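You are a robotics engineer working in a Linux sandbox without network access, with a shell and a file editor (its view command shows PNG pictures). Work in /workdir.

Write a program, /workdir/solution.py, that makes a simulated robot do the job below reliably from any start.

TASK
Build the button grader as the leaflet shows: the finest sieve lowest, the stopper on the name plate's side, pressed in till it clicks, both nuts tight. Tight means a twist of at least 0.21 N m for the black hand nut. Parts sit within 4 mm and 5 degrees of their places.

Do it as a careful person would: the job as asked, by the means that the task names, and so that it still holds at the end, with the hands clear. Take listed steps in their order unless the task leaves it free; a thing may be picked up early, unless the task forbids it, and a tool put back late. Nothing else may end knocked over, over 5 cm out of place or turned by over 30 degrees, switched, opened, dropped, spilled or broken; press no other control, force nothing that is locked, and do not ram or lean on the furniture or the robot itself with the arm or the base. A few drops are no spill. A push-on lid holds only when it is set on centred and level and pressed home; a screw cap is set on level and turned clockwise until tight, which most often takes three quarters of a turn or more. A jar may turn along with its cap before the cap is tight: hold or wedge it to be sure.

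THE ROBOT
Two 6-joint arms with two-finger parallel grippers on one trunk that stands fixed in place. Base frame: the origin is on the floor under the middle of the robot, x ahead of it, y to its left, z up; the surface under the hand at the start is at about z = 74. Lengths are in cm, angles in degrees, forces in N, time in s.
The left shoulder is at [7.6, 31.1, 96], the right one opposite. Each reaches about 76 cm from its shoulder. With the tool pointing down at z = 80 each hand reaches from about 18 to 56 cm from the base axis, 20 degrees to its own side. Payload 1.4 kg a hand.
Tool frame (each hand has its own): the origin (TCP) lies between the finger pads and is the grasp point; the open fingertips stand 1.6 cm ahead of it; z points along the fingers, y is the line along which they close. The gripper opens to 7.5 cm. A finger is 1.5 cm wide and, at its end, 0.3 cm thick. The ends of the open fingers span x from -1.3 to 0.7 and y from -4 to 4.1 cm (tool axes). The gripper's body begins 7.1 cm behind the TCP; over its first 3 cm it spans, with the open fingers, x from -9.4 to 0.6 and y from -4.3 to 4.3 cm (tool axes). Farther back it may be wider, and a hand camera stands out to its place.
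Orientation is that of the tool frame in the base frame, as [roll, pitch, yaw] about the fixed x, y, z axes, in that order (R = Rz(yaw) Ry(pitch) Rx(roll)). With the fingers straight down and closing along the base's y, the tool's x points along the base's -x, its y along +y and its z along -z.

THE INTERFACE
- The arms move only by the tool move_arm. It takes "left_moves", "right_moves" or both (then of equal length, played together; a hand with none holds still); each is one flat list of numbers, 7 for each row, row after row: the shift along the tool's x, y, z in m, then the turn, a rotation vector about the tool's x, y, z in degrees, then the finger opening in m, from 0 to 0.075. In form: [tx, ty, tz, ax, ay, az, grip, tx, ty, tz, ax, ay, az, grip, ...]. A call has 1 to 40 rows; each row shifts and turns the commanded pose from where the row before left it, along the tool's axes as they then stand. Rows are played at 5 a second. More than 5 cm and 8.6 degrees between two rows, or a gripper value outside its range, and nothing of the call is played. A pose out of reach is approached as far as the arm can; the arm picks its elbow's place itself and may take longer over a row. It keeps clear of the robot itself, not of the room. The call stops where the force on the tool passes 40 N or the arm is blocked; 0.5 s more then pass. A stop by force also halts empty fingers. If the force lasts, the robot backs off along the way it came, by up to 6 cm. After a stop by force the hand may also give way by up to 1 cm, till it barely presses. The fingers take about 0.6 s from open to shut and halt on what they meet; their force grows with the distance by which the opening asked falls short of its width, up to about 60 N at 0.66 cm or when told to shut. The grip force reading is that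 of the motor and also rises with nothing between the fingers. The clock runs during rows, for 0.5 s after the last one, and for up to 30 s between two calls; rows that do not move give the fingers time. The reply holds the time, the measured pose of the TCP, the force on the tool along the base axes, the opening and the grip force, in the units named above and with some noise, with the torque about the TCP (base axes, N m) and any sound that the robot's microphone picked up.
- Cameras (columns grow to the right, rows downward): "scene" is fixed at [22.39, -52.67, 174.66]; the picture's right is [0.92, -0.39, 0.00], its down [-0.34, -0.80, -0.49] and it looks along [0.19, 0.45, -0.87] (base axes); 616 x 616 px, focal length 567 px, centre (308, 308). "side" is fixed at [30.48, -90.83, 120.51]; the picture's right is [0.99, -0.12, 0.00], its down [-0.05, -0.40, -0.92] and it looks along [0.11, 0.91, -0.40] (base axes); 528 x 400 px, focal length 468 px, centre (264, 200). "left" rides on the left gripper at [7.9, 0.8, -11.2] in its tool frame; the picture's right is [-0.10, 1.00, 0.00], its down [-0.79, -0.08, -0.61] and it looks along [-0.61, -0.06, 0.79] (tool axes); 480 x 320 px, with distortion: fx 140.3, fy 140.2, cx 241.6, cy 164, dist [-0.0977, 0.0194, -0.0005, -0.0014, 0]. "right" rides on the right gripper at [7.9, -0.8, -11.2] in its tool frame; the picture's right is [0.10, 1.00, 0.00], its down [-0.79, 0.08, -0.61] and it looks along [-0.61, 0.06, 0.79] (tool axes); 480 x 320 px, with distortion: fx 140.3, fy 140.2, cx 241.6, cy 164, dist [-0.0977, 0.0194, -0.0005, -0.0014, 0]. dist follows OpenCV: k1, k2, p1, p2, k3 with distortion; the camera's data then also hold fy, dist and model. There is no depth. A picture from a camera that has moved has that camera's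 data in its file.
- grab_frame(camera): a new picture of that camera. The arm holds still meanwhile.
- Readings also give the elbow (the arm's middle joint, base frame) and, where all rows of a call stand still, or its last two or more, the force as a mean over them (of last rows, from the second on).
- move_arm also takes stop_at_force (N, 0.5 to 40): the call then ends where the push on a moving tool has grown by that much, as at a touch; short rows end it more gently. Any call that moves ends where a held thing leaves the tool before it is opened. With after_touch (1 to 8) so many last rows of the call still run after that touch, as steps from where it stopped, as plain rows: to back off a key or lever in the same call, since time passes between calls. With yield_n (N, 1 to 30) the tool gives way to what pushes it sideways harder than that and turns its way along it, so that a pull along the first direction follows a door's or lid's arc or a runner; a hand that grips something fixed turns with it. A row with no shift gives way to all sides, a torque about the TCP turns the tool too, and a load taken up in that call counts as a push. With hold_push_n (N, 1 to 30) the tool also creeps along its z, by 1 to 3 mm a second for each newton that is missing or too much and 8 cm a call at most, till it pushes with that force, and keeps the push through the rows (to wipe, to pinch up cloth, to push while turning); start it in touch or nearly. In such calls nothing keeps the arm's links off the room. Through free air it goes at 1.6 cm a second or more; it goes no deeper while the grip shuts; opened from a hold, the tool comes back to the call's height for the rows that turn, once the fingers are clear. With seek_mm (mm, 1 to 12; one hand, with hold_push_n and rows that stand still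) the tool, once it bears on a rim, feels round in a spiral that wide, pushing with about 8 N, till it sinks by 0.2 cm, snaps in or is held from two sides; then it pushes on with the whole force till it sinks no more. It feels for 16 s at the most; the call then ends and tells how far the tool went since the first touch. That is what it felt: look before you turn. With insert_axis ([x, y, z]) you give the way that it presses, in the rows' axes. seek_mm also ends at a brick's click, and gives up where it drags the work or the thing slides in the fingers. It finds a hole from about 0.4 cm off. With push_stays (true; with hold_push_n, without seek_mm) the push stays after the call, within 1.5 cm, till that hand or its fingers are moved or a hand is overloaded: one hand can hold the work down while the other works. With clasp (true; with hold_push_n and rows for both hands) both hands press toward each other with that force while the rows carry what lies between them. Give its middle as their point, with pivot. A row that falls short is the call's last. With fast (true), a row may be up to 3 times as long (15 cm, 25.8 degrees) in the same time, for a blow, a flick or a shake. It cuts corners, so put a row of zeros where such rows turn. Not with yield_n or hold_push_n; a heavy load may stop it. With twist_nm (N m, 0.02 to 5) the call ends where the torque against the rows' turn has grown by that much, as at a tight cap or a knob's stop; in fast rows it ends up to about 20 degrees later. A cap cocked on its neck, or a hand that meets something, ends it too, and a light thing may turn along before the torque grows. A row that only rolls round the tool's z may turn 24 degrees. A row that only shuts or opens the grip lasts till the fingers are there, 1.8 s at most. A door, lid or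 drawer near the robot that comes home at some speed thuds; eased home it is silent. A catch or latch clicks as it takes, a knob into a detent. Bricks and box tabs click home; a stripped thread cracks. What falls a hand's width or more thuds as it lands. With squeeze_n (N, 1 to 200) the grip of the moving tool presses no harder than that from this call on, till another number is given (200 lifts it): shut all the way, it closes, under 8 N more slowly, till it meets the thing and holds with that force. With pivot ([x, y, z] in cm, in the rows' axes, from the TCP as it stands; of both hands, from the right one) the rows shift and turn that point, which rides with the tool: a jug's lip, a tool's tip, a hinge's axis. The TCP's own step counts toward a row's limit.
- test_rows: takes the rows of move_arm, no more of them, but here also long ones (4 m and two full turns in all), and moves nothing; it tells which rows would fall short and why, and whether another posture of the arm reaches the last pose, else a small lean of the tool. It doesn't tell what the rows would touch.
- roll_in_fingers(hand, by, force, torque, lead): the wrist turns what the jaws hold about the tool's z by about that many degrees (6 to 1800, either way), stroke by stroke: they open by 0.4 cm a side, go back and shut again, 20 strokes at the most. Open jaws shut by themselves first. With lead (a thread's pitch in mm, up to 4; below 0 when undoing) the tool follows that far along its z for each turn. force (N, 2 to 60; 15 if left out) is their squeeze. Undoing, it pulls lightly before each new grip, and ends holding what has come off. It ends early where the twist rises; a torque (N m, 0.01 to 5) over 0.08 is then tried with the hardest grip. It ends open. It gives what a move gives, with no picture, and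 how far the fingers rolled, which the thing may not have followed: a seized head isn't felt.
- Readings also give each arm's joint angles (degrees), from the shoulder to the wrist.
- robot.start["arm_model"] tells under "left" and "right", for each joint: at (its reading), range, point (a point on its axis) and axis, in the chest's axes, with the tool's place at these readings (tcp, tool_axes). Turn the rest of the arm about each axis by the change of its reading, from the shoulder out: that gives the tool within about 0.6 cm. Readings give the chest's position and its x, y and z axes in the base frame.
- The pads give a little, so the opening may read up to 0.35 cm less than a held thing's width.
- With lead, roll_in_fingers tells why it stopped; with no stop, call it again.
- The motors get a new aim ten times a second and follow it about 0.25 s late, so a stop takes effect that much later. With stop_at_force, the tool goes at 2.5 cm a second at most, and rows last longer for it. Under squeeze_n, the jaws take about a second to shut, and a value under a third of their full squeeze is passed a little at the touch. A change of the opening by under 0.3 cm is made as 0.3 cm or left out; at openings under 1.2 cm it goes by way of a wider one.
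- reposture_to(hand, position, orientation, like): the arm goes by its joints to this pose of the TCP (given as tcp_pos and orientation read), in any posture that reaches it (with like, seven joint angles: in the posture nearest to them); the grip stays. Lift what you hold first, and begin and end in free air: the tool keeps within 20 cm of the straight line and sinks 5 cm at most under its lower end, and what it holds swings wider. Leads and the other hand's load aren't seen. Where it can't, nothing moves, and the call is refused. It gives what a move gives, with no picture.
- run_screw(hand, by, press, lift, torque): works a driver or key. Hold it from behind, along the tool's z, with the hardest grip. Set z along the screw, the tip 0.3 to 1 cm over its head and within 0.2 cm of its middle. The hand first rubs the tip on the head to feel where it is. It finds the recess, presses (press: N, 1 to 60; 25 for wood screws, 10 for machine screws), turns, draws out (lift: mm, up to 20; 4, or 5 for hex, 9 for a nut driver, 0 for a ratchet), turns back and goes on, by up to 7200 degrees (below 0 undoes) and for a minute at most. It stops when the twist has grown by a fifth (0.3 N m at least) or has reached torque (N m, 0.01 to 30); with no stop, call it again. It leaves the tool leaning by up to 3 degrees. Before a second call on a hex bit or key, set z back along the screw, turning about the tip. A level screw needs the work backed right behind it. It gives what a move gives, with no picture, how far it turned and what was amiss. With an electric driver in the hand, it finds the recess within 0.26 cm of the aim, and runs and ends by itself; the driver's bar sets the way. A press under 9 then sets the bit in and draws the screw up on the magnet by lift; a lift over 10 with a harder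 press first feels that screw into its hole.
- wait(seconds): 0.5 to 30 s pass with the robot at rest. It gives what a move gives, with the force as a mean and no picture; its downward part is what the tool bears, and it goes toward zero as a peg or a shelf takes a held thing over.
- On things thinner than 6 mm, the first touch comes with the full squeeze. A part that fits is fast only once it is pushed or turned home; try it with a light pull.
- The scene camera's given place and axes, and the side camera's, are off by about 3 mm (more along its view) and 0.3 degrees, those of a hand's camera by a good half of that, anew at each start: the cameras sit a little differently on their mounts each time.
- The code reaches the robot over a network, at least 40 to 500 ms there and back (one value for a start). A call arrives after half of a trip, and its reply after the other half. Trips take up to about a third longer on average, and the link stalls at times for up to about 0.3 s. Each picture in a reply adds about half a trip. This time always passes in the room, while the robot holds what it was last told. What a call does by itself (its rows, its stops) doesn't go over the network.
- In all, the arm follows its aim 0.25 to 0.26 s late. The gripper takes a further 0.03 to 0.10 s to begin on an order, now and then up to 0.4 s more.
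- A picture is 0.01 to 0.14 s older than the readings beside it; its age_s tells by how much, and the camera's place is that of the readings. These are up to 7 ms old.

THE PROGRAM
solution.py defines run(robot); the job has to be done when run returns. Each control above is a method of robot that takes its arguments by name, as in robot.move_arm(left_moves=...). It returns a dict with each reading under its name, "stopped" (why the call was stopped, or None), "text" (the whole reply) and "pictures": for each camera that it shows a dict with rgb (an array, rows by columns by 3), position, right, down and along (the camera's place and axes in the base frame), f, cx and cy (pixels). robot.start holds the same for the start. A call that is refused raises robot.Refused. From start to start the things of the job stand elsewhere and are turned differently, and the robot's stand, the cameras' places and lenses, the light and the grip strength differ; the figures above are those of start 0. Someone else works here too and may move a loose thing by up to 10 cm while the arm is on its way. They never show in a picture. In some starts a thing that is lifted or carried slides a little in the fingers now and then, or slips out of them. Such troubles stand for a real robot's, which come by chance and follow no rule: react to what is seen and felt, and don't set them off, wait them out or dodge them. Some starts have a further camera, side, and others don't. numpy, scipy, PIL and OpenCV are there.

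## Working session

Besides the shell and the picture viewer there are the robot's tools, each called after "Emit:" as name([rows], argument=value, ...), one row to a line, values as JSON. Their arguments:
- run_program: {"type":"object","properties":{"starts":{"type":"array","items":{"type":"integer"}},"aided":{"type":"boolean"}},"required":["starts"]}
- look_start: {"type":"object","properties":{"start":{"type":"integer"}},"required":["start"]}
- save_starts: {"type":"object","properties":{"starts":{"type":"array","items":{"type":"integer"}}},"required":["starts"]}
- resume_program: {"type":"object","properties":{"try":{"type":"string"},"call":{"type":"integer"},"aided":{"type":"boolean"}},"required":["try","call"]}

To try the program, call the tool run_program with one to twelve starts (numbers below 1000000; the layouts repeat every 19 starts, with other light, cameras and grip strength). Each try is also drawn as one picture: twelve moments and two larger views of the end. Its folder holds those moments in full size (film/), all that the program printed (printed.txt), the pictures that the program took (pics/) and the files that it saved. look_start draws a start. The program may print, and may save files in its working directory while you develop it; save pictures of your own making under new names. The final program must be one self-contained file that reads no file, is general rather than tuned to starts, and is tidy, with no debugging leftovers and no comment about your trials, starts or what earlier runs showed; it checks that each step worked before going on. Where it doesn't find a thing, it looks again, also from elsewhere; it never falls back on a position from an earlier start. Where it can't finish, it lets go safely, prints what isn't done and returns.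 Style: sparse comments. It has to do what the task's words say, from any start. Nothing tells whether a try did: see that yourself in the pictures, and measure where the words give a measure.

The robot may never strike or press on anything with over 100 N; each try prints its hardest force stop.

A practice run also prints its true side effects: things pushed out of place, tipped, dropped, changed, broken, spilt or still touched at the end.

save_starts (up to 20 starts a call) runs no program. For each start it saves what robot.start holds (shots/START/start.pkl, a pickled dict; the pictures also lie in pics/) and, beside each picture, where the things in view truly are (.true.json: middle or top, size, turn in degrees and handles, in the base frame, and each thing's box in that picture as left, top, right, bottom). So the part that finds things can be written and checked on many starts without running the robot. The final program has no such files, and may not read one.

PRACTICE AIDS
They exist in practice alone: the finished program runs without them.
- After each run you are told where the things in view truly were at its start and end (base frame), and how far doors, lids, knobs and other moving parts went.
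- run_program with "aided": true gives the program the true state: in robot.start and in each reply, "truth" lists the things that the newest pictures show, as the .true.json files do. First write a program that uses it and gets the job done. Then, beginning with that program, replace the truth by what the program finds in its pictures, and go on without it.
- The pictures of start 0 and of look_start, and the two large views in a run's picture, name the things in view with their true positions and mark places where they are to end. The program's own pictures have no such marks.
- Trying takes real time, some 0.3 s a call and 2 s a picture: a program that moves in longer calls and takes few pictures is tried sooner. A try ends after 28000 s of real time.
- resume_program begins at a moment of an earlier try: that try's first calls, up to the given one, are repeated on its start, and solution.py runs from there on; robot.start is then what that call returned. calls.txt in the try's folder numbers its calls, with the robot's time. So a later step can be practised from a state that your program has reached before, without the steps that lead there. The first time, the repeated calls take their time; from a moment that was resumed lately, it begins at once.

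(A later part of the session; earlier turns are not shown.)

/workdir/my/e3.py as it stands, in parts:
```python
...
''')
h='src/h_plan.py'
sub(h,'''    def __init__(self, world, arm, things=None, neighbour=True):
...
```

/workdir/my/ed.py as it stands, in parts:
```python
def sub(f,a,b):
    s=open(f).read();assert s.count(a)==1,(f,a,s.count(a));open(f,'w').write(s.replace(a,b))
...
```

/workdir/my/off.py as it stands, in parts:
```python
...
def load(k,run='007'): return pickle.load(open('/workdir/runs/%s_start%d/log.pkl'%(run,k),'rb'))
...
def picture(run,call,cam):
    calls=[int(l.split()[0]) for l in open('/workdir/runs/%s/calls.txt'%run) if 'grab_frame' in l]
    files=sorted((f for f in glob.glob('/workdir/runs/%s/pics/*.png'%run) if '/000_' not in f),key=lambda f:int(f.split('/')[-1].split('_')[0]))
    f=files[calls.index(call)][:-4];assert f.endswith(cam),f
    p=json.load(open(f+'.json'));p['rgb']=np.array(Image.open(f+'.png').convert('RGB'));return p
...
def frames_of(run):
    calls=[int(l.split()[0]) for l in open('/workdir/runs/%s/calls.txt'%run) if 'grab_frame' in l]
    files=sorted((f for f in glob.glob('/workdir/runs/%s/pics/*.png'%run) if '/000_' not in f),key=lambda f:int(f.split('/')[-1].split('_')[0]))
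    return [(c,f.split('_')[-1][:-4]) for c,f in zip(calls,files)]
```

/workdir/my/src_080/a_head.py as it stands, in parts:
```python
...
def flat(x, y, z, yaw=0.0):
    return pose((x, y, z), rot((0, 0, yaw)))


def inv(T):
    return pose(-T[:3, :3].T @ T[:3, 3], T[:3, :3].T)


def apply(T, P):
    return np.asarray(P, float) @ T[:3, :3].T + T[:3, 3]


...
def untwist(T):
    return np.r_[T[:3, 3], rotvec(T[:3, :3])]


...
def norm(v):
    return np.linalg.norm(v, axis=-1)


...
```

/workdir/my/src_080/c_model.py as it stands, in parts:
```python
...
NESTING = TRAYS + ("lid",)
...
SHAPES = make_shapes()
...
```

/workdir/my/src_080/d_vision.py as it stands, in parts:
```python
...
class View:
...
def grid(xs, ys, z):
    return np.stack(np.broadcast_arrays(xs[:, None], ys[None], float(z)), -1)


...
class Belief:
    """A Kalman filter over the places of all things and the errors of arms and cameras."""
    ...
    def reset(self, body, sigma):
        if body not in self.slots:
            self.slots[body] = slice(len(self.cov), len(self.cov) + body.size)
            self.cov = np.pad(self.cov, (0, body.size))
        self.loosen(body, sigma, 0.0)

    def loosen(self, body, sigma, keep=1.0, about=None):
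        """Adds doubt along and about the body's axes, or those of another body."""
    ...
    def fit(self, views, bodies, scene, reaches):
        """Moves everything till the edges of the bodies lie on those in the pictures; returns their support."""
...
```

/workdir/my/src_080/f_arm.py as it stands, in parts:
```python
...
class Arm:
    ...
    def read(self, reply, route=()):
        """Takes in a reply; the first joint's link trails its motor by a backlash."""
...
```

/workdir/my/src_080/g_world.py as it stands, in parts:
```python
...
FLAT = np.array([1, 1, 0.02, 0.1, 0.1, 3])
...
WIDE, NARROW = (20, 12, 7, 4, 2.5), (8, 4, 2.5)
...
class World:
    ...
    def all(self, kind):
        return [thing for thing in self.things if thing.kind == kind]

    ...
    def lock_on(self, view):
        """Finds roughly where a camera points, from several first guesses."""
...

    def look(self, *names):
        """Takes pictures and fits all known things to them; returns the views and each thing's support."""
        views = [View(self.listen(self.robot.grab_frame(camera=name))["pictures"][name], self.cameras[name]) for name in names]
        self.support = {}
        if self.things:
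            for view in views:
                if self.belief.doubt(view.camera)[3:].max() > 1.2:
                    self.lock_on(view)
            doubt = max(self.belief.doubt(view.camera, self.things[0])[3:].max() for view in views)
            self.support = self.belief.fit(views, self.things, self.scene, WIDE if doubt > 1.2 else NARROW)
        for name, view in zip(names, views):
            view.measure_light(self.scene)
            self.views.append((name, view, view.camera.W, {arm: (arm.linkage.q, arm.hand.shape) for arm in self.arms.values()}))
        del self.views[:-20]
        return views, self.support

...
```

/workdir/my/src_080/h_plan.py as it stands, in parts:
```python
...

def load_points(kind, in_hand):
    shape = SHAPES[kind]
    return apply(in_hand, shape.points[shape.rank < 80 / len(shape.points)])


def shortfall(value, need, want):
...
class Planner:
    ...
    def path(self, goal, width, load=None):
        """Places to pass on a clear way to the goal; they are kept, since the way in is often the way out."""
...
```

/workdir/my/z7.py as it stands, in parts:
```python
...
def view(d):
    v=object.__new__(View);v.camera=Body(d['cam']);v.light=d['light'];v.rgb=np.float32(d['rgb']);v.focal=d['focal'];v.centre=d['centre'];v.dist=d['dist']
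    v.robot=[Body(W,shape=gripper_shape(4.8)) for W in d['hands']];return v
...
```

```bash
cd /workdir; cat src/d_vision.py; sed -n 1,110p src/a_head.py
```

```text
# ---------------------------------------------------------------- fitting shapes to pictures

OPPONENT = np.array([[1 / 3, 1 / 3, 1 / 3], [1.2, -1.2, 0], [-0.75, -0.75, 1.5]])


def tones(rgb):
    """Lightness, redness and blueness, in which a change of light is only a shift."""
    return np.log(np.maximum(rgb, 0) + 12.0) @ OPPONENT.T


def shade(paint, slope):
    return SIDE_TONE[paint] + (TOP_TONE - SIDE_TONE)[paint] * np.clip(slope, 0, 1)[..., None]


def likeness(tone, paint, slope=1.0):
    return np.exp(-0.5 * (((tone - shade(paint, np.asarray(slope))) / TONE_SPREAD[paint]) ** 2).sum(-1))


def camera_pose(picture):
    u, _, vt = np.linalg.svd(np.c_[picture["right"], picture["down"], picture["along"]])
    return pose(picture["position"], u @ vt)


class View:
    def __init__(self, picture, camera):
        self.camera, self.light, self.robot = camera, np.zeros(3), []
        self.rgb = np.asarray(picture["rgb"], np.float32)
        self.focal = np.array([picture["f"], picture.get("fy", picture["f"])])
        self.centre = np.array([picture["cx"], picture["cy"]]) - 0.5
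        self.dist = np.asarray(picture.get("dist", np.zeros(5)), float)

    def lens(self, Q):
        x = np.clip(Q[..., :2] / np.maximum(Q[..., 2:], 1e-3), -9, 9)
        a, b, k = x[..., :1], x[..., 1:], self.dist
        r = a * a + b * b
        skew = np.concatenate([2 * k[2] * a * b + k[3] * (r + 2 * a * a), k[2] * (r + 2 * b * b) + 2 * k[3] * a * b], -1)
        return (x * (1 + k[0] * r + k[1] * r * r + k[4] * r ** 3) + skew) * self.focal + self.centre

    def project(self, P):
        return self.lens(apply(inv(self.camera.W), P))

    def inside(self, uv):
        return ((uv > 3) & (uv < np.array(self.rgb.shape[1::-1]) - 4)).all(-1)

    def pixels(self, uv):
        uv = uv.astype(np.float32)
        return cv2.remap(self.rgb, uv[..., 0], uv[..., 1], cv2.INTER_CUBIC, borderMode=cv2.BORDER_REPLICATE)

    def sample(self, P):
        """The tones at a grid of points in the room, and which of them lie in the picture."""
        Q = apply(inv(self.camera.W), P)
        uv = self.lens(Q)
        return tones(self.pixels(uv)) - self.light, self.inside(uv) & (Q[..., 2] > 1.5)

    def rays(self, step):
        """A point on the line of sight of every so many pixels."""
        uv = grid(np.arange(0.0, self.rgb.shape[0], step), np.arange(0.0, self.rgb.shape[1], step), 0)[..., 1::-1]
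        x = cv2.undistortPoints(((uv - self.centre) / self.focal).reshape(-1, 1, 2), np.eye(3), self.dist)[:, 0]
        return apply(self.camera.W, np.c_[x, np.ones(len(x))]).reshape(*uv.shape[:2], 3)

    def expect(self, P, scene):
        """Distance, paint and slope of what the picture should show in the direction of each point."""
        eye = self.camera.W[:3, 3]
        return [x.reshape(P.shape[:-1]) for x in cast(eye, unit(P.reshape(-1, 3) - eye), scene + self.robot)]

    def bare_table(self, P, scene):
        return self.expect(P, scene)[1] == PAINT["table"]

    def measure_light(self, scene):
        self.light = np.zeros(3)
        P = grid(np.arange(33.0, 63), np.arange(-48.0, 56), TABLE)
        tone, shown = self.sample(P)
        tone = tone[shown & self.bare_table(P, scene)]
        self.light = np.median(tone, 0) if len(tone) > 30 else np.median(tones(self.rgb[:100]), (0, 1))

    def prefers(self, scene, other, body):
        """By how much the colours round a body agree better with one scene than with another, and on how many pixels."""
        eye, middle, s = self.camera.W[:3, 3], apply(body.W, body.shape.middle), np.linspace(-1, 1, 60)
        P = middle + grid(s, s, 0) @ np.linalg.svd((middle - eye)[None])[2][::-1] * body.shape.radius
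        tone, shown = self.sample(P)
        (_, paint, slope), (_, paint2, slope2) = self.expect(P[shown], scene), self.expect(P[shown], other)
        gain = (likeness(tone[shown], paint, slope) - likeness(tone[shown], paint2, slope2))[paint != paint2]
        area = (self.focal[0] * body.shape.radius / 30 / norm(middle - eye)) ** 2
        return np.array([gain.sum(), len(gain)]) * area


def grid(xs, ys, z):
    return np.stack(np.broadcast_arrays(xs[:, None], ys[None], float(z)), -1)


def cast(eye, rays, scene):
    """Distance, paint and upward slope of the face that each ray meets first."""
    depth = np.where(rays[:, 2] < -1e-3, (TABLE - eye[2]) / np.minimum(rays[:, 2], -1e-3), 1e4)
    paint, slope = np.zeros(len(rays), int), np.ones(len(rays))
    for body in scene:
        W, shape = body.W, body.shape
        origin, local = apply(inv(W), eye), rays @ W[:3, :3]
        middle = shape.middle - origin
        near = np.flatnonzero(middle @ middle - (local @ middle) ** 2 < shape.radius ** 2)
        for normals, offsets, own in shape.solids if len(near) else ():
            rate = local[near] @ normals.T + 1e-12
            crossing = (offsets - normals @ origin) / rate
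            entries = np.where(rate < 0, crossing, -1e9)
            entry = entries.max(1)
            hit = (entry > 0) & (entry < depth[near]) & (entry < np.where(rate > 0, crossing, 1e9).min(1))
            k = near[hit]
            depth[k], paint[k], slope[k] = entry[hit], own, normals[entries[hit].argmax(1)] @ W[2, :3]
    return depth, paint, slope


class Edges:
    """Points on the edges of bodies that a view should show, and the like edges near them in its picture."""

    def __init__(self, view, bodies, scene, reach):
        self.view, self.bodies = view, bodies
        lens = view.camera.W
        eye, found = lens[:3, 3], []
        for k, body in enumerate(bodies):
            shape, W = body.shape, body.W
            sight = apply(inv(W), eye) - shape.points
            a, b = (sight * shape.face_a).sum(1) > 0, (sight * shape.face_b).sum(1) > 0
            chosen = np.flatnonzero((a != b) | (a & b & ((shape.face_a * shape.face_b).sum(1) < 0.5)))
            local, step = shape.points[chosen], shape.steps[chosen] @ W[:3, :3].T
            P = apply(W, local)
            uv = view.project(P)
            run = view.project(P + 0.1 * step) - uv
            keep = view.inside(uv) & ((P - eye) @ lens[:3, 2] > 1.5) & (shape.rank[chosen] < norm(run) * 4)
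            found.append(np.c_[np.full(len(P), k), local, P, step, uv, unit(run)[:, ::-1] * (-1, 1)][keep])
        owner, local, P, step, uv, across = np.split(np.vstack(found), (1, 4, 7, 10, 12), 1)
        side = unit(np.cross(P - eye, step))
        scale = ((view.project(P + 0.01 * side) - uv) * across).sum(1) / 0.01 + 1e-9
        half = 0.5 * side / scale[:, None]
        depth, paint, slope = view.expect(np.array([P - half, P + half]), scene)
        expected = shade(paint, slope)
        contrast, rod = expected[1] - expected[0], (paint == PAINT["rod"]).sum(0) == 1
        keep = (depth.min(0) > norm(P - eye) - 0.25 - 3 / np.abs(scale)) & ((norm(contrast) > 0.12) | rod) \
            & (paint != PAINT["robot"]).all(0)
        self.owner, self.local, self.uv, self.across = owner[keep, 0].astype(int), local[keep], uv[keep], across[keep]
        self.match = np.zeros(keep.sum())
        if keep.any():
            self.search(contrast[keep], paint[:, keep], rod[keep], reach)

    def search(self, contrast, paint, rod, reach):
        s = np.arange(-reach - 2, reach + 2.01, 0.5)
        across = self.across[:, None]
        line, along = self.uv[:, None] + s[:, None] * across, across[..., ::-1] * (1, -1)
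        profile = sum(self.view.pixels(line + k * along) for k in (-0.8, 0, 0.8)) / 3
        steep, tone, s = norm(profile[:, 4:-2] - profile[:, 2:-4]), tones(profile), s[4:-4]
        weight = np.where(SHINY[paint].any(0)[:, None, None], (0.3, 1, 1), 1.0)
        seen, wanted = (tone[:, 7:-1] - tone[:, 1:-7]) * weight, contrast[:, None] * weight
        agreement = (unit(seen) * unit(wanted)).sum(-1)
        in_shadow = np.where((paint[0] == paint[1])[:, None], -0.7 * agreement, -1)
        like = np.clip((np.maximum(agreement, in_shadow) - 0.35) / 0.45, 0, 1) \
            * np.clip((norm(seen) / (norm(wanted) + 1e-6) - 0.12) / 0.33, 0, 1)
        before, here, after = steep[:, :-2], steep[:, 1:-1], steep[:, 2:]
        quality = np.where(rod[:, None], 0.6, like) * np.clip((here - 3) / 12, 0, 1) * ((here > before) & (here >= after))
        offset = s + 0.25 * np.clip((before - after) / np.minimum(before - 2 * here + after, -1e-6), -1, 1)
        best = np.argsort(-quality * (1 - 0.3 * np.abs(s) / reach), 1)[:, :3]
        self.offset, self.quality = np.take_along_axis(offset, best, 1), np.take_along_axis(quality, best, 1)

    def equations(self, spread):
        """For each body: normal equations for its motion against the camera."""
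        if not len(self.owner):
            return
        W = np.array([body.W for body in self.bodies])[self.owner]
        P = np.einsum("nij,nj->ni", W[:, :3, :3], self.local) + W[:, :3, 3]
        uv = self.view.project(P[:, None] + 0.01 * np.eye(4)[:, 1:])
        x = ((uv - self.uv[:, None]) * self.across[:, None]).sum(-1)
        gradient, error = (x[:, 1:] - x[:, :1]) / 0.01, x[:, :1] - self.offset
        belief = self.quality * np.exp(-0.5 * (error / spread) ** 2)
        weight = self.quality * belief / (belief.sum(1, keepdims=True) + 0.25) / (1.6 * spread) ** 2
        self.match = (np.minimum(2 * self.quality, 1) * np.exp(-0.5 * error ** 2)).max(1)
        rows = np.c_[gradient, np.cross(P, gradient)]
        for k in np.unique(self.owner):
            own = self.owner == k
            yield self.bodies[k], rows[own].T @ (rows * weight.sum(1)[:, None])[own], rows[own].T @ (weight * error).sum(1)[own]

    def support(self, body):
        """How many edge points of the body should show, and how many of them do."""
        own = self.owner == self.bodies.index(body)
        return np.array([own.sum(), self.match[own].sum()])


class Belief:
    """A Kalman filter over the places of all things and the errors of arms and cameras."""

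    def __init__(self):
        self.slots, self.cov = {}, np.zeros((0, 0))

    def reset(self, body, sigma):
        if body not in self.slots:
            self.slots[body] = slice(len(self.cov), len(self.cov) + body.size)
            self.cov = np.pad(self.cov, (0, body.size))
        self.loosen(body, sigma, 0.0)

    def loosen(self, body, sigma, keep=1.0, about=None):
        """Adds doubt along and about the body's axes, or those of another body."""
        k, ways = self.slots[body], np.diag(sigma)
        if about:
            ways = np.linalg.solve(body.motion(), about.motion()) @ ways
        self.cov[k] *= keep
        self.cov[:, k] *= keep
        self.cov[k, k] += ways @ ways.T

    def coupling(self, body, other, motions):
        J = np.zeros((6, len(self.cov)))
        for sign, chain in ((1, body.chain()), (-1, other.chain() if other else ())):
            for link in chain:
                if link in self.slots:
                    if link not in motions:
                        motions[link] = link.motion()
                    J[:, self.slots[link]] += sign * motions[link]
        return J

    def doubt(self, body, other=None):
        """Standard deviations of a body's pose against another, in its own axes."""
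        J = np.linalg.solve(body.motion(), self.coupling(body, other, {}))
        return np.sqrt(np.abs(np.diag(J @ self.cov @ J.T)))

    def shift(self, x):
        for body, k in self.slots.items():
            if np.abs(x[k]).max() > 1e-9:
                body.nudge(x[k])

    def steer(self, body, W):
        """Changes the estimate in the likeliest way that brings a body to W; the doubt stays."""
        J = np.linalg.solve(body.motion(), self.coupling(body, None, {}))
        self.shift(self.cov @ J.T @ np.linalg.solve(J @ self.cov @ J.T + 0.25 * np.eye(6), untwist(inv(body.W) @ W)))

    def fit(self, views, bodies, scene, reaches):
        """Moves everything till the edges of the bodies lie on those in the pictures; returns their support."""
        n = len(self.cov)
        moved, eye, slack = np.zeros(n), np.eye(n), np.diag(np.square([0.015] * 3 + [0.1] * 3))
        for reach in reaches:
            edges = [Edges(view, bodies, scene, reach) for view in views]
            for spread in np.geomspace(0.7 * reach, max(0.2 * reach, 0.5), 4):
                H, g, motions = np.zeros((n, n)), np.zeros(n), {}
                for seen in edges:
                    for body, A, b in seen.equations(spread):
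                        J = self.coupling(body, seen.view.camera, motions)
                        wanted, got = seen.support(body)
                        trust = 1.0 if reach > reaches[-1] else np.clip(got / wanted / 0.2 - 1, 0, 1)
                        soften = trust * np.linalg.inv(np.eye(6) + A @ motions[body] @ slack @ motions[body].T)
                        H, g = H + J.T @ soften @ A @ J, g + J.T @ soften @ b
                total = self.cov @ np.linalg.solve(eye + H @ self.cov, H @ moved - g)
                self.shift(total - moved)
                moved = total
        cov = np.linalg.solve(eye + self.cov @ H, self.cov)
        self.cov, self.edges = (cov + cov.T) / 2, edges
        return {body: sum(seen.support(body) for seen in edges) for body in bodies}
"""Builds the button grader: pan, five sieves, lid, stopper, cross bar, buffers and nuts."""
import collections
import contextlib
import copy
import functools
import itertools
import re

import cv2
import numpy as np
from scipy import fft
from scipy.sparse.csgraph import dijkstra
from scipy.spatial import ConvexHull
from scipy.spatial.transform import Rotation

TABLE = 74.0
UP = np.array([0.0, 0.0, 1.0])
HANDS = ("left", "right")


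class Trouble(Exception):
    """A step did not work out."""


class NoWay(Trouble):
    """No clear path was found."""


# ---------------------------------------------------------------- poses (cm, degrees)

def rot(vector):
    return cv2.Rodrigues(np.radians(np.asarray(vector, float)))[0]


def rotvec(R):
    return Rotation.from_matrix(R).as_rotvec(degrees=True)


def pose(p=(0, 0, 0), R=None):
    T = np.eye(4)
    T[:3, 3] = p
    if R is not None:
        T[:3, :3] = R
    return T


def flat(x, y, z, yaw=0.0):
    return pose((x, y, z), rot((0, 0, yaw)))


def inv(T):
    return pose(-T[:3, :3].T @ T[:3, 3], T[:3, :3].T)


def apply(T, P):
    return np.asarray(P, float) @ T[:3, :3].T + T[:3, 3]


def twist(x):
    return pose(x[:3], rot(x[3:]))


def untwist(T):
    return np.r_[T[:3, 3], rotvec(T[:3, :3])]


def shifted(T, d):
    return pose(d) @ T


def raised(T, height):
    return shifted(T, (0, 0, height))


def yaw_of(T):
    return np.degrees(np.arctan2(T[1, 0], T[0, 0]))


def lean_of(T):
    return np.degrees(np.arccos(np.clip(T[2, 2], -1, 1)))


def wrap(angle, period=360.0):
    return (angle + period / 2) % period - period / 2


def norm(v):
    return np.linalg.norm(v, axis=-1)


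def unit(v):
    return v / np.maximum(norm(v), 1e-9)[..., None]


def tool_poses(c):
    """From x, y, z, heading, tilt and side lean: fingers down, the camera behind them, tips swung forward by tilt."""
    c = np.asarray(c, float)
    T = np.zeros(c.shape[:-1] + (4, 4)) + np.eye(4)
    R = Rotation.from_euler("ZYX", (c[..., 3:] * (1, -1, 1)).reshape(-1, 3), degrees=True).as_matrix()
    T[..., :3, :3], T[..., :3, 3] = R.reshape(c.shape[:-1] + (3, 3)) * (-1, 1, -1), c[..., :3]
    return T


def coordinates(T):
    angles = Rotation.from_matrix(T[..., :3, :3].reshape(-1, 3, 3) * (-1, 1, -1)).as_euler("ZYX", degrees=True)
    return np.concatenate([T[..., :3, 3], angles.reshape(T.shape[:-2] + (3,)) * (1, -1, 1)], -1)
```

```bash
cd /workdir; cat src/k_base.py; cat my/dev.py | head -120; cat my/r1.py; cat my/ed.py
```

```text
# ---------------------------------------------------------------- drawing things near

GYRATION, DRAG = 10.0, 6.0
PULLS = np.array([(s, length * np.cos(a), length * np.sin(a)) for s in (1, -1) for length in (4, 8)
                  for a in np.radians(np.arange(0, 360, 30))])
# Heading off the line toward the other rod, and tilt, of a hand that takes a rod low down.
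ROD_GRASPS = np.array(list(itertools.product(range(-66, 67, 22), (63, 72))), float)
ROD_HEIGHT = 8.5
RAKE = (0, 4, 8)


def flats(B):
    """Poses on the table from an array of x, y and yaw."""
    return tool_poses(np.stack(np.broadcast_arrays(B[..., 0], B[..., 1], TABLE, B[..., 2], 0, 0), -1)) * (-1, 1, -1, 1)


def dragged(B, pulls, steps=4):
    """The places that a base slides through while one of its rods is pulled."""
    way = [B]
    for _ in range(steps):
        turn = np.radians(way[-1][..., 2])
        lever = ROD_X * pulls[..., :1] * np.stack([-np.sin(turn), np.cos(turn)], -1)
        step = pulls[..., 1:] / steps
        spin = (lever * step).sum(-1, keepdims=True) / (GYRATION ** 2 + ROD_X ** 2)
        way.append(way[-1] + np.concatenate([step - spin * lever, np.degrees(spin)], -1))
    return np.stack(np.broadcast_arrays(*way), -2)


def rod_grasps(B, end):
    """Tool poses that hold the rod at one end of a base."""
    B, end = B[..., None, :], np.asarray(end)[..., None]
    turn = np.radians(B[..., 2])
    return tool_poses(np.stack(np.broadcast_arrays(
        B[..., 0] + end * ROD_X * np.cos(turn), B[..., 1] + end * ROD_X * np.sin(turn), TABLE + ROD_HEIGHT,
        B[..., 2] + 90 + 90 * end + ROD_GRASPS[:, 0], ROD_GRASPS[:, 1], 0), -1))


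def intrusion(B, P):
    """How deep the deepest of the points lies inside each base's outline."""
    W = flats(B)
    local = np.einsum("...ni,...ij->...nj", P[:, :2] - W[..., None, :2, 3], W[..., :2, :2])
    return (SHAPES["base"].high[:2] - np.abs(local)).min(-1).max(-1)


class Hauler(Handler):
    def top_cost(self, B):
        """How awkward the bar and the nuts would be with the base at each place."""
        W, arms = flats(B), self.arms.values()
        options = [grasp for grasp in grasps("bar") if grasp.family[0] in (10, 20, 30, 40) and grasp.family[1] in (-2, 0)]
        T = raised(W, ROD_SHOULDER + 4.2)[:, None] @ np.array([grasp.T for grasp in options])
        q = np.array([arm.rough_angles(T) for arm in arms])
        bar = 6 * shortfall(slack(q), 0, 14) + np.square(q[..., 4:] / (55, 100)).sum(-1) + [grasp.cost for grasp in options]
        cost = np.minimum(bar.min((0, 2)), 12) + 0.06 * np.abs(B[:, 1] - np.median([thing.W[1, 3] for thing in self.loose]))
        for end in (1, -1):
            rod = W[:, :2, 3] + end * ROD_X * W[:, :2, 0]
            away = np.min([norm(rod - arm.origin[:2, 3]) for arm in arms], 0)
            cost += np.clip(away - 43, 0, 4) ** 2 / 8 + np.maximum(away - 47, 0) + np.maximum(33 - away, 0)
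        return cost + sum(self.shadow_cost(W, thing) for thing in self.loose if thing.kind not in TRAYS)

    def shadow_cost(self, W, thing):
        """How much the base would be in the way of an arm that reaches low for a far part."""
        berths = [np.zeros(len(W))]
        for arm in self.arms.values():
            line = (thing.W - arm.origin)[:2, 3]
            posts = np.array([W[:, :2, 3] + end * ROD_X * W[:, :2, 0] for end in (1, 0, -1)]) - arm.origin[:2, 3]
            apart = norm(posts - np.clip(posts @ line / (line @ line), 0, 1)[..., None] * line) - [[0], [6.5], [0]]
            berths.append(apart.min(0) + np.maximum(58 - norm(line), 0) - np.maximum(norm(line) - 68, 0) * 3)
        return 2 * np.clip((8.5 - np.max(berths, 0)) / 3, 0, 2) ** 2

    def plan_pulls(self, banned):
        """A beam search for the pulls that bring the base well within reach; returns them with the places passed."""
        start = np.array([*self.base.W[:2, 3], yaw_of(self.base.W)])
        outline = np.array([(x, y, 0, 1) for x in (-11.5, -4, 4, 11.5) for y in (-7, 0, 7)]).T
        parts = [apply(thing.W, thing.shape.points[thing.shape.rank < 20 / len(thing.shape.rank)]) for thing in self.loose]
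        B, effort, hits, pulls = start[None], np.zeros(1), np.zeros((1, len(parts)), bool), np.zeros((1, 0), int)
        best = (self.top_cost(B)[0] - 1, pulls[0])
        for level in range(6):
            before, pull = np.divmod(np.arange(len(B) * len(PULLS)), len(PULLS))
            way = dragged(B[before], PULLS[pull])[:, ::2]
            margin = lookup(self.world.table, np.swapaxes(flats(way) @ outline, -1, -2)).min(-1)
            T = rod_grasps(way[:, ::2], PULLS[pull, :1])
            ease = np.max([slack(arm.rough_angles(T)).min(1) for arm in self.arms.values()], (0, 2))
            keep = (margin[:, 1:].min(1) >= np.minimum(margin[:, 0], 3)) & (ease > 4) & ~(np.isin(pull, banned) & (level == 0))
            if not keep.any():
                break
            before, pull, way = before[keep], pull[keep], way[keep]
            hits = hits[before] | np.array([intrusion(way[:, 1:], P).max(1) > -1.5 for P in parts]).T
            B, pulls = way[:, -1], np.c_[pulls[before], pull]
            effort = effort[before] + 0.3 + 0.03 * norm(PULLS[pull, 1:]) + shortfall(ease[keep], 3, 12)
            total = self.top_cost(B) + effort + 0.8 * hits.sum(1)
            order = np.argsort(total)
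            order = order[np.sort(np.unique((B[order] / (2.5, 2.5, 12)).round(), axis=0, return_index=True)[1])[:30]]
            if total[order[0]] < best[0]:
                best = (total[order[0]], pulls[order[0]])
            B, effort, hits, pulls = B[order], effort[order], hits[order], pulls[order]
        places = [start]
        for pull in best[1]:
            places += list(dragged(places[-1], PULLS[pull])[1:])
        return best[1], np.array(places)

    def stand_ins(self, B):
        base = Body(flats(B), kind="base")
        return [base] + [Body(thing.T, base, thing.kind) for thing in self.built]

    def pull(self, pull, way):
        """Takes a rod low down and draws it; returns False where no hand can."""
        ends = rod_grasps(way[[0, -1]], pull[0])
        back = ends[0].copy()
        back[:, :2, 3] -= 4.5 * unit(back[:, :2, 2])
        costs = {arm: Planner(self.world, arm, neighbour=False).pose_costs(3.4, ends[0], back)
                 + Planner(self.world, arm, self.loose, False).pose_costs(3.4, ends[1]) for arm in self.arms.values()}
        arm = min(costs, key=lambda arm: costs[arm].min())
        k, base = costs[arm].argmin(), self.base
        if np.isinf(costs[arm][k]):
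            return False
        grasp, ready = inv(base.W) @ ends[0][k], inv(base.W) @ back[k]
        self.rest(self.world.other(arm))
        self.travel(arm, base.W @ ready, 3.4)
        if not seen(self.sight(arm, base, spread(base, 0.05, 0, 0.2, 0))):
            self.lose(base, "is not where it was")
        self.reach(arm, base.W @ ready, 0.3)
        self.reach(arm, base.W @ grasp, 0.2)
        self.grip(arm, 0, 35)
        if abs(arm.width - 1.35) > 0.4:
            raise Trouble("the rod was not gripped")
        lead = arm.lead.copy()
        for B in way[1:]:
            arm.unsettle(2)
            self.play(arm, arm.route([coordinates(flats(B) @ grasp)], 0.25), force=DRAG * unit(np.r_[pull[1:], 0]))
            W = arm.hand.W @ inv(grasp)
            rod = apply(W, (pull[0] * ROD_X, 0, ROD_HEIGHT))[:2] - apply(base.W, (pull[0] * ROD_X, 0, 0))[:2]
            now = dragged(np.array([*base.W[:2, 3], yaw_of(base.W)]), np.r_[pull[0], rod])[-1]
            self.world.hang(base, None, flats(now), spread(base, 0.4, 0.15, 3, 0.02))
            self.loosen_stack(0.05)
            self.world.look(arm.name, "scene")
        arm.lead = lead
        self.play(arm, [arm.linkage.q] * 3, False)
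        self.grip(arm, 3.4)
        self.slide(arm, shifted(arm.hand.W, np.r_[-4.5 * unit(arm.hand.W[:2, 2]), 0]))
        if not seen(self.sight(arm, base, spread(base, 0.2, 0.05, 1, 0), "scene")):
            self.lose(base, "did not follow the pull")
        return True

    def shut_in(self, thing, later):
        """Whether a part that is easily picked now would be hard to pick beside the moved base."""
        if norm((thing.W - later[0].W)[:2, 3]) > 28:
            return False
        then = cheapest(self.options(thing.kind, thing.W, later + [other for other in self.loose if other is not thing]))
        return then > 8 and then > cheapest(self.pick_options(thing)) + 4

    def set_aside(self, thing, way):
        picks, later = self.pick_options(thing), self.stand_ins(way[-1])
        seat = next(seat for kind, seat in SEATS[len(self.built):] if kind == thing.kind)
        places = self.seat_options(thing.kind, later[0].W @ seat, later) if thing.kind == "bar" else {}
        _, move, W = self.best_detour(thing, picks, places, later, [Body(flats(B), kind="base") for B in way]) \
            if picks else (0, None, None)
        if move:
            self.pick(thing, move)
            self.set_down(move.arm, W)
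        return move is not None

    def draw_near(self):
        """Walks the base, rod by rod, to where the hands can work on its top; parts in the way are set aside first."""
        banned, moved = [], []
        for _ in range(30):
            pulls, way = self.plan_pulls(banned)
            if not len(pulls):
                return
            near = [thing for thing in self.loose if intrusion(way[1:5], apply(thing.W, thing.shape.points)).max() > -1.2]
            hidden = (thing for thing in self.loose if thing not in moved and self.shut_in(thing, self.stand_ins(way[-1])))
            thing = near[0] if near else next(hidden, None)
            moved.append(thing)
            if not (thing and self.set_aside(thing, way)):
                banned = [] if not near and self.pull(PULLS[pulls[0]], way[:5]) else banned + [pulls[0]]

    def rake(self, tray):
        """Lays the shut fingers over the near wall of a tray that lies beyond every grasp, and draws it nearer."""
        arm = min(self.arms.values(), key=lambda arm: norm((tray.W - arm.origin)[:3, 3]))
        line = (tray.W - arm.origin)[:3, 3] * (1, 1, 0)
        if norm(line) < 68 or self.pick_options(tray):
            return
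        way, heading = unit(line), np.degrees(np.arctan2(line[1], line[0]))
        tip = tray.W[:3, 3] + (1.8 - 4.89 / np.abs(way @ tray.W[:3, :3]).max()) * way + 2.1 * UP
        # The fingers sink and steepen as they come nearer, so that they keep their hold on the wall.
        T = np.array([[tool_poses((*tip - back * (way + 0.12 * UP), heading, tilt - 2 * back, 0)) @ flat(0, 0, 0, roll)
                       for tilt in range(50, 66, 5) for roll in range(-90, 91, 30)] for back in RAKE]) @ pose((0.3, 0, -1.6))
        costs = Planner(self.world, arm, self.others(tray), False).pose_costs(0, *T, raised(T[0], 3))
        if np.isinf(costs.min()):
            raise Trouble(f"the {tray.kind} is out of reach")
        stroke = inv(tray.W) @ T[:, costs.argmin()]
        self.rest(self.world.other(arm))
        self.travel(arm, raised(tray.W @ stroke[0], 3), 0)
        if not seen(self.sight(arm, tray, spread(tray, 0.3, 0, 1, 0))):
            self.lose(tray, "is not where it was")
        self.reach(arm, raised(tray.W @ stroke[0], 1.5), 0.25)
        self.world.views.clear()
        self.play(arm, arm.route(coordinates(tray.W @ stroke), 0.2), False)
        self.withdraw(arm)
        tray.T = shifted(tray.W, -0.7 * RAKE[-1] * way)
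        self.forget(tray)

# ---- dev hooks
import pickle, time, traceback, os
np.set_printoptions(precision=2,suppress=True,linewidth=200)
LOG=open('log.txt','a',buffering=1);T0=time.time();CALLS=[0]
def say(*a): print('%4.0f #%d'%(time.time()-T0,CALLS[0]),*a,file=LOG)
def draw(e,k=2):
    im=cv2.resize(e.view.rgb[:,:,::-1].astype(np.uint8),None,fx=k,fy=k,interpolation=cv2.INTER_CUBIC)
    if len(e.owner):
        W=np.array([b.W for b in e.bodies])[e.owner];uv=e.view.project(np.einsum('nij,nj->ni',W[:,:3,:3],e.local)+W[:,:3,3])
        for u,h in zip(uv,e.match): cv2.circle(im,tuple(int(round(((x+.5)*k-.5)*16)) for x in u),10,(0,255,0) if h>.5 else (0,255,255) if h>.15 else (0,0,255),-1,cv2.LINE_AA,4)
    return im
NAME={'grader base':'base','white catch pan':'white','wooden lid':'lid','cross bar':'bar','rubber buffer':'buffer','orange stopper':'stopper','black hand nut':'nut'}
class Proxy:
    def __init__(s,r): s.r=r;s.start=r.start;s.Refused=r.Refused;s.truth=None
    def __getattr__(s,n):
        f=getattr(s.r,n)
        def g(**k):
            CALLS[0]+=1;o=f(**k)
            if o.get('truth'): s.truth=o['truth']
            if o.get('stopped'): say('STOPPED',o['stopped'])
            for l in o.get('text','').split('\n'):
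                if n!='grab_frame' and not l.startswith(('clock','left_','right_','chest','left joints','right joints')): say('TEXT',l)
            return o
        return g
_look=World.look
def look(s,*n,**k):
    r=_look(s,*n,**k)
    if s.things and s.table is not None:
        for name,e in zip(n,s.belief.edges): cv2.imwrite('o%04d_%s.jpg'%(CALLS[0],name),draw(e),[cv2.IMWRITE_JPEG_QUALITY,88])
    return r
World.look=look
def true_rel(m,kind,near=None):
    """true centre of a thing in the true base's frame, yaw against the base, tilt"""
    tr=m.robot.truth or [];T=[t for t in tr if NAME.get(t['name'],t['name'].split()[0])==kind and 'box' not in t['name']]
    b=[t for t in tr if t['name']=='grader base']
    if b: m.tb=flat(*b[0]['centre'][:2],TABLE,b[0]['yaw'])
    if not T or not hasattr(m,'tb'): return None
    t=min(T,key=lambda t:norm(np.array(t['centre'])-near)) if near is not None else T[0]
    return apply(inv(m.tb),t['centre']),round(wrap(t['yaw']-yaw_of(m.tb)),1),t.get('tilt')
def save_state(m,name):
    r=m.robot;m.robot=m.world.robot=None;v=m.world.views;m.world.views=v[-2:];e=m.belief.edges;m.belief.edges=None
    ids={id(s):k for k,s in SHAPES.items()}
    class P(pickle.Pickler):
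        def persistent_id(s,o):
            if id(o) in ids: return ('shape',ids[id(o)])
            if isinstance(o,type) and globals().get(o.__name__) is o and o.__module__==Body.__module__: return ('class',o.__name__)
        def reducer_override(s,o):
            if type(o).__module__==Body.__module__ and not isinstance(o,(type,tuple)) and hasattr(o,'__dict__'): return (object.__new__,(type(o),),o.__dict__)
            return NotImplemented
    try: P(open(name+'.pkl','wb')).dump((CALLS[0],m.__dict__))
    except Exception as x: say('save failed',x)
    m.robot=m.world.robot=r;m.world.views=v;m.belief.edges=e;say('STATE',name)
def load_state(cls,robot,path):
    class U(pickle.Unpickler):
        def persistent_load(s,p): return SHAPES[p[1]] if p[0]=='shape' else globals()[p[1]]
    m=object.__new__(cls);CALLS[0],d=U(open(path,'rb')).load();m.__dict__.update(d);m.robot=m.world.robot=robot
    for a in m.arms.values(): a.__dict__.setdefault("trail",np.zeros((0,6)));a.__dict__.setdefault("adrift",False)
    return m
def run(robot):
    m=Builder(Proxy(robot))
    try:
        m.build();say('DONE');print('DONE')
    except Exception as why: say(traceback.format_exc());print(traceback.format_exc()[-150:]);m.give_up(why)
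def sub(f,a,b):
    s=open(f).read();assert s.count(a)==1,(f,a,s.count(a));open(f,'w').write(s.replace(a,b))
def cut(f,a,b,new):
    s=open(f).read();i=s.index(a);j=s.index(b,i) if b else len(s);open(f,'w').write(s[:i]+new+s[j:])
```

```bash
cd /workdir; export OMP_NUM_THREADS=1 OPENBLAS_NUM_THREADS=1
python3 - <<'P'
exec(open('my/ed.py').read())
sub('src/h_plan.py','''def load_points(kind, in_hand):
    shape = SHAPES[kind]
    return apply(in_hand, shape.points[shape.rank < 80 / len(shape.points)])
''','''def load_points(kind, in_hand):
    """Points on a carried thing's edges; on the face of a tray or lid they lie too close for a rod to pass."""
    shape, s = SHAPES[kind], np.linspace(-5.7, 5.7, 10 * (kind in NESTING))
    return apply(in_hand, np.vstack([shape.points[shape.rank < 80 / len(shape.points)], grid(s, s, 0.5).reshape(-1, 3)]))
''')
sub('src/g_world.py','''    def look(self, *names):
''','''    def follow_base(self, base, view):
        """Notices that the base has been pushed aside."""
        own, before = Belief(), base.T
        own.reset(base, np.zeros(6))
        _, had = own.fit([view], [base], self.scene, NARROW[-1:])[base]
        own.reset(base, 0.7 * FLAT)
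        wanted, got = own.fit([view], [base], self.scene, WIDE[1:])[base]
        if got > max(0.55 * wanted, had + 0.15 * wanted) + 20:
            self.belief.loosen(base, 0.4 * FLAT)
        else:
            base.T = before

    def look(self, *names):
''')
sub('src/g_world.py','''                    self.lock_on(view)
            doubt =''','''                    self.lock_on(view)
                elif view.camera is self.cameras["scene"] and self.table is not None and self.all("base"):
                    self.follow_base(self.all("base")[0], view)
            doubt =''')
P
ls -d runs/*/ | while read d; do n=$(ls $d/*.pkl 2>/dev/null | wc -l); p=$(ls $d/pics 2>/dev/null | wc -l); [ $n -gt 10 ] && [ $p -gt 50 ] && echo $d $n $p; done | tail -40; cat my/dev2.py | head -80; df -h . | tail -1
```

```text
runs/052_start108/ 27 480
runs/052_start109/ 28 524
runs/052_start98/ 30 470
runs/052_start99/ 30 578
runs/056_start123/ 31 500
runs/056_start126/ 28 564
runs/056_start128/ 31 538
runs/056_start145/ 28 438
runs/056_start164/ 31 514
runs/056_start183/ 30 524
runs/057_start146/ 28 530
runs/057_start147/ 30 508
runs/057_start148/ 27 372
runs/057_start149/ 29 464
runs/057_start150/ 32 474
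runs/057_start151/ 28 468
runs/057_start152/ 28 458
runs/057_start153/ 28 494
runs/057_start154/ 28 468
runs/057_start155/ 30 436
runs/057_start156/ 30 520
runs/057_start157/ 29 546
runs/060_start148/ 11 88
runs/062_start44/ 12 172
runs/064_start44/ 11 178
runs/065_start148/ 11 88
runs/067_start190/ 28 522
runs/067_start191/ 28 464
runs/067_start192/ 33 408
runs/067_start193/ 28 444
runs/067_start194/ 30 550
runs/067_start195/ 32 534
runs/067_start196/ 28 566
runs/067_start197/ 29 504
runs/067_start198/ 28 462
runs/067_start199/ 29 446
runs/067_start200/ 35 710
runs/067_start202/ 28 466
runs/075_start216/ 30 492
runs/081_start234/ 33 608
def wrapm(cls,name,before=None,after=None):
    f=getattr(cls,name)
    def g(s,*a,**k):
        if before: before(s,*a,**k)
        r=f(s,*a,**k)
        if after: after(s,r,*a,**k)
        return r
    setattr(cls,name,g)
def xy(T): return np.r_[T[:2,3],yaw_of(T)].round(1)
def tr(s,th):
    t=true_rel(s,th.kind,th.W[:3,3]+(0,0,th.shape.middle[2]))
    return '' if t is None else 'TRUE %s %s %s'%(t[0]-(0,0,th.shape.middle[2]),t[1],t[2])
def a_sight(s,r,arm,th,sigma,*c):
    rel=untwist(inv(s.base.W)@th.W) if th is not s.base else xy(th.W)
    say('  sight',th.kind,r.round(),'rel',rel,tr(s,th) if th is not s.base else xy(getattr(s,'tb',np.eye(4))),'hand' if arm.held is th else '', untwist(s.T0@th.T) if arm.held is th and hasattr(s,'T0') else '')
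    if th is s.base: true_rel(s,'base')
wrapm(Handler,'sight',None,a_sight)
def b_pick(s,th,m): s.T0=m.place.T;say('pick',th.kind,xy(th.W),m.arm.name,'%.1f'%m.cost,m.pick.family)
wrapm(Handler,'pick',b_pick)
wrapm(Handler,'set_down',lambda s,a,W:say('set_down',xy(W)))
wrapm(Handler,'enter',lambda s,a,W:say('enter'),lambda s,r,a,W:(say('entered'),save_state(s,'in%d'%len(s.built))))
wrapm(Handler,'let_go',lambda s,a,p:say('let_go'))
wrapm(Handler,'best_detour',None,lambda s,r,*a:say('detour',a[0].kind,'%.1f'%r[0]))
wrapm(Hauler,'plan_pulls',None,lambda s,r,b:say('pulls',PULLS[r[0]].round().tolist(),r[1][0],r[1][-1],s.top_cost(r[1][[0,-1]])))
wrapm(Hauler,'pull',None,lambda s,r,p,w:say('pulled',r,'wanted',w[-1],'got',xy(s.base.W)))
wrapm(Builder,'step',lambda s:(save_state(s,'step%d'%len(s.built)+('_%d'%s.setbacks if s.setbacks else '')),say('==',(SEATS+[('end',)])[len(s.built)][0])))
wrapm(Builder,'turn',None,lambda s,r,a,n,g,x,y,*p,**k:k.get('free') or say('  turn %.0f %.0f'%(x,y),a.torque,'lag',a.lag-a.lead[:,0],'h %.2f'%(n.W[2,3]-97.7)))
wrapm(Mover,'grip',None,lambda s,r,a,o,*k:o or say('  width',a.width))
wrapm(Handler,'check_hold',None,lambda s,r,arm,*a,**k:a_sight(s,r,arm,arm.held,0))
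wrapm(Handler,'wiggle',lambda s,*a:say('wiggle'))
wrapm(Handler,'nest',lambda s,a,W:say('nest'),lambda s,r,a,W:say('nested'))
def b_reach(s,*a,**k): s.c0=CALLS[0]
def a_reach(s,r,arm,T,*a,**k): say('    reach',CALLS[0]-s.c0,'err',(arm.hand.W-T)[:3,3],'lead',*arm.lead.T)
wrapm(Mover,'reach',b_reach,a_reach)
def show_stack(s):
    t={x['name'].split()[0]:x for x in (s.robot.truth or []) if 'box' not in x['name']}
    if 'grader' not in t: return
    b=t['grader'];W=flat(*b['centre'][:2],TABLE,b['yaw']);n=[{'lid':'wooden'}.get(x.kind,x.kind) for x in s.built if x.kind in TRAYS+('lid',)]
    say('  stack true',xy(W),*[apply(inv(W),t[k]['centre'])[:2].round(1) for k in n if k in t],'est',*[(x.T[:2,3]-s.middle()).round(2) for x in s.built[:7]])
wrapm(Hauler,'pull',None,lambda s,*a:show_stack(s))
wrapm(Handler,'centre',lambda s,*a:show_stack(s),lambda s,*a:show_stack(s))
wrapm(Handler,'centre',lambda s,*a:save_state(s,"cen%d"%CALLS[0]))
def all_true(s):
    s.robot.grab_frame(camera='scene')
    say('  truth',*['%s %s %s/%s;'%(t['name'].split()[-1] if 'sieve' not in t['name'] else t['name'].split()[0],np.round(t['centre'],1).tolist(),t['yaw'],t.get('tilt')) for t in (s.robot.truth or []) if 'box' not in t['name'] and (t.get('tilt') or 0)>4])
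_init=Trouble.__init__
def _t(s,*a): say('TROUBLE',*a);Exception.__init__(s,*a)
Trouble.__init__=_t
wrapm(Builder,'recover',lambda s:(save_state(s,'rec%d'%CALLS[0]),say('recover')))
wrapm(World,'search',None,lambda s,r,k,*c:say('search',[x for x in KIT if len(s.all(x))<KIT[x]]))
wrapm(World,'free_fit',None,lambda s,r,k,*a:say('free_fit',k,'%.1f'%r.score,xy(r.thing.W),'z %.1f lean %.0f'%(r.thing.W[2,3],lean_of(r.thing.W))))
wrapm(Builder,'true_up',lambda s:show_stack(s),lambda s,r:show_stack(s))
wrapm(Hauler,'set_aside',lambda s,t,w:say('set_aside',t.kind))
def b_wd(s,arm,height=3.2): s.wd=arm.place
def a_wd(s,r,arm,height=3.2):
    d=arm.place-s.wd
    if d[2]<height-0.7 or abs(d[4])>2.2: say('WITHDRAW',height,d,'slack %.1f'%slack(arm.linkage.q))
wrapm(Handler,'withdraw',b_wd,a_wd)
def b_tv(s,arm,T,opening=None): s.tv=(CALLS[0],arm.place,arm.width)
def a_tv(s,r,arm,T,opening=None):
    if CALLS[0]-s.tv[0]>1 and opening is not None: say('TRAVEL calls',CALLS[0]-s.tv[0],'from',s.tv[1],s.tv[2],'to',opening)
    if norm((arm.hand.W-T)[:3,3])>1.5: say('TRAVEL off',(arm.hand.W-T)[:3,3],'slack %.1f'%slack(arm.linkage.q))
wrapm(Mover,'travel',b_tv,a_tv)
wrapm(Handler,'turn_over',lambda s,t:say('turn_over',t.kind,untwist(t.W)))
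wrapm(Builder,'look_closer',lambda s,t:say('look_closer',t.kind))
wrapm(World,'flat_fits',None,lambda s,r,k,*a:s.table is None or say('flat_fits',k,['%.2f/%.2f'%f[:2] for f in r[:4]]))
_judge=World.judge
def judge(s,kind,W,views,still,free=False):
    r=_judge(s,kind,W,views,still,free)
    if free and SHAPES[kind].radius<3: say('    judge %.2f %.2f'%r[:2],r.thing.W[:3,3],'axis',r.thing.W[:3,2])
    return r
World.judge=judge
wrapm(Hauler,'rake',lambda s,t:(save_state(s,'rake%d'%CALLS[0]),say('rake',xy(t.W))),lambda s,r,t:say('raked',s.arms['left'].place,s.arms['right'].place))
/dev/vda        252G   53G   29G  65% /
```

```bash
cd /workdir; export OMP_NUM_THREADS=1 OPENBLAS_NUM_THREADS=1
cat > my/fb1.py <<'P'
exec(open('/workdir/my/off.py').read())
import os
rng=np.random.default_rng(0);res=[]
for run in sys.argv[1:]:
    fr=frames_of(run);row=[]
    for f in sorted(glob.glob('/workdir/runs/%s/*.pkl'%run),key=os.path.getmtime):
        n=os.path.basename(f)
        if not n.startswith(('step','cen')) or n.startswith('step0'): continue
        class U(pickle.Unpickler):
            def persistent_load(s,p): return SHAPES[p[1]] if p[0]=='shape' else globals()[p[1]]
        call,d=U(open(f,'rb')).load();m=object.__new__(Builder);m.__dict__.update(d);w=m.world
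        prev=[c for c,k in fr if k=='scene' and c<=call+1]
        if not prev or call-prev[-1]>3 or not w.all('base'): continue
        view=View(picture(run,prev[-1],'scene'),w.cameras['scene']);base=w.all('base')[0];T=base.T
        t0=time.time();w.follow_base(base,view);dt=time.time()-t0
        nominal=base.T is not T
        if nominal: print('  nominal trigger',run,n,untwist(inv(T)@base.T))
        out=[]
        for size in (0.3,0.6,1.0,1.5):
            a=rng.uniform(0,6.28);base.T=T@flat(size*np.cos(a),size*np.sin(a),0,3*size*rng.choice((-1,1)));P=base.T
            w.follow_base(base,view);e=untwist(inv(T)@base.T)
            out.append((base.T is not P, norm(e[:2])<0.15 and abs(e[5])<0.5))
        res.append((nominal,dt,*np.ravel(out)))
res=np.array(res,float);print(len(res),res.mean(0))
P
(python3 my/fb1.py 081_start234 067_start190 067_start191 067_start192 067_start193 > /tmp/a.txt 2>&1 &  python3 my/fb1.py 067_start194 067_start195 067_start196 067_start197 067_start200 > /tmp/b.txt 2>&1; wait); cat /tmp/a.txt /tmp/b.txt
```

```text
107 [0.   0.11 0.26 0.26 0.98 0.98 0.99 0.99 1.   0.98]
110 [0.   0.12 0.25 0.25 0.85 0.85 0.92 0.9  0.87 0.8 ]
```

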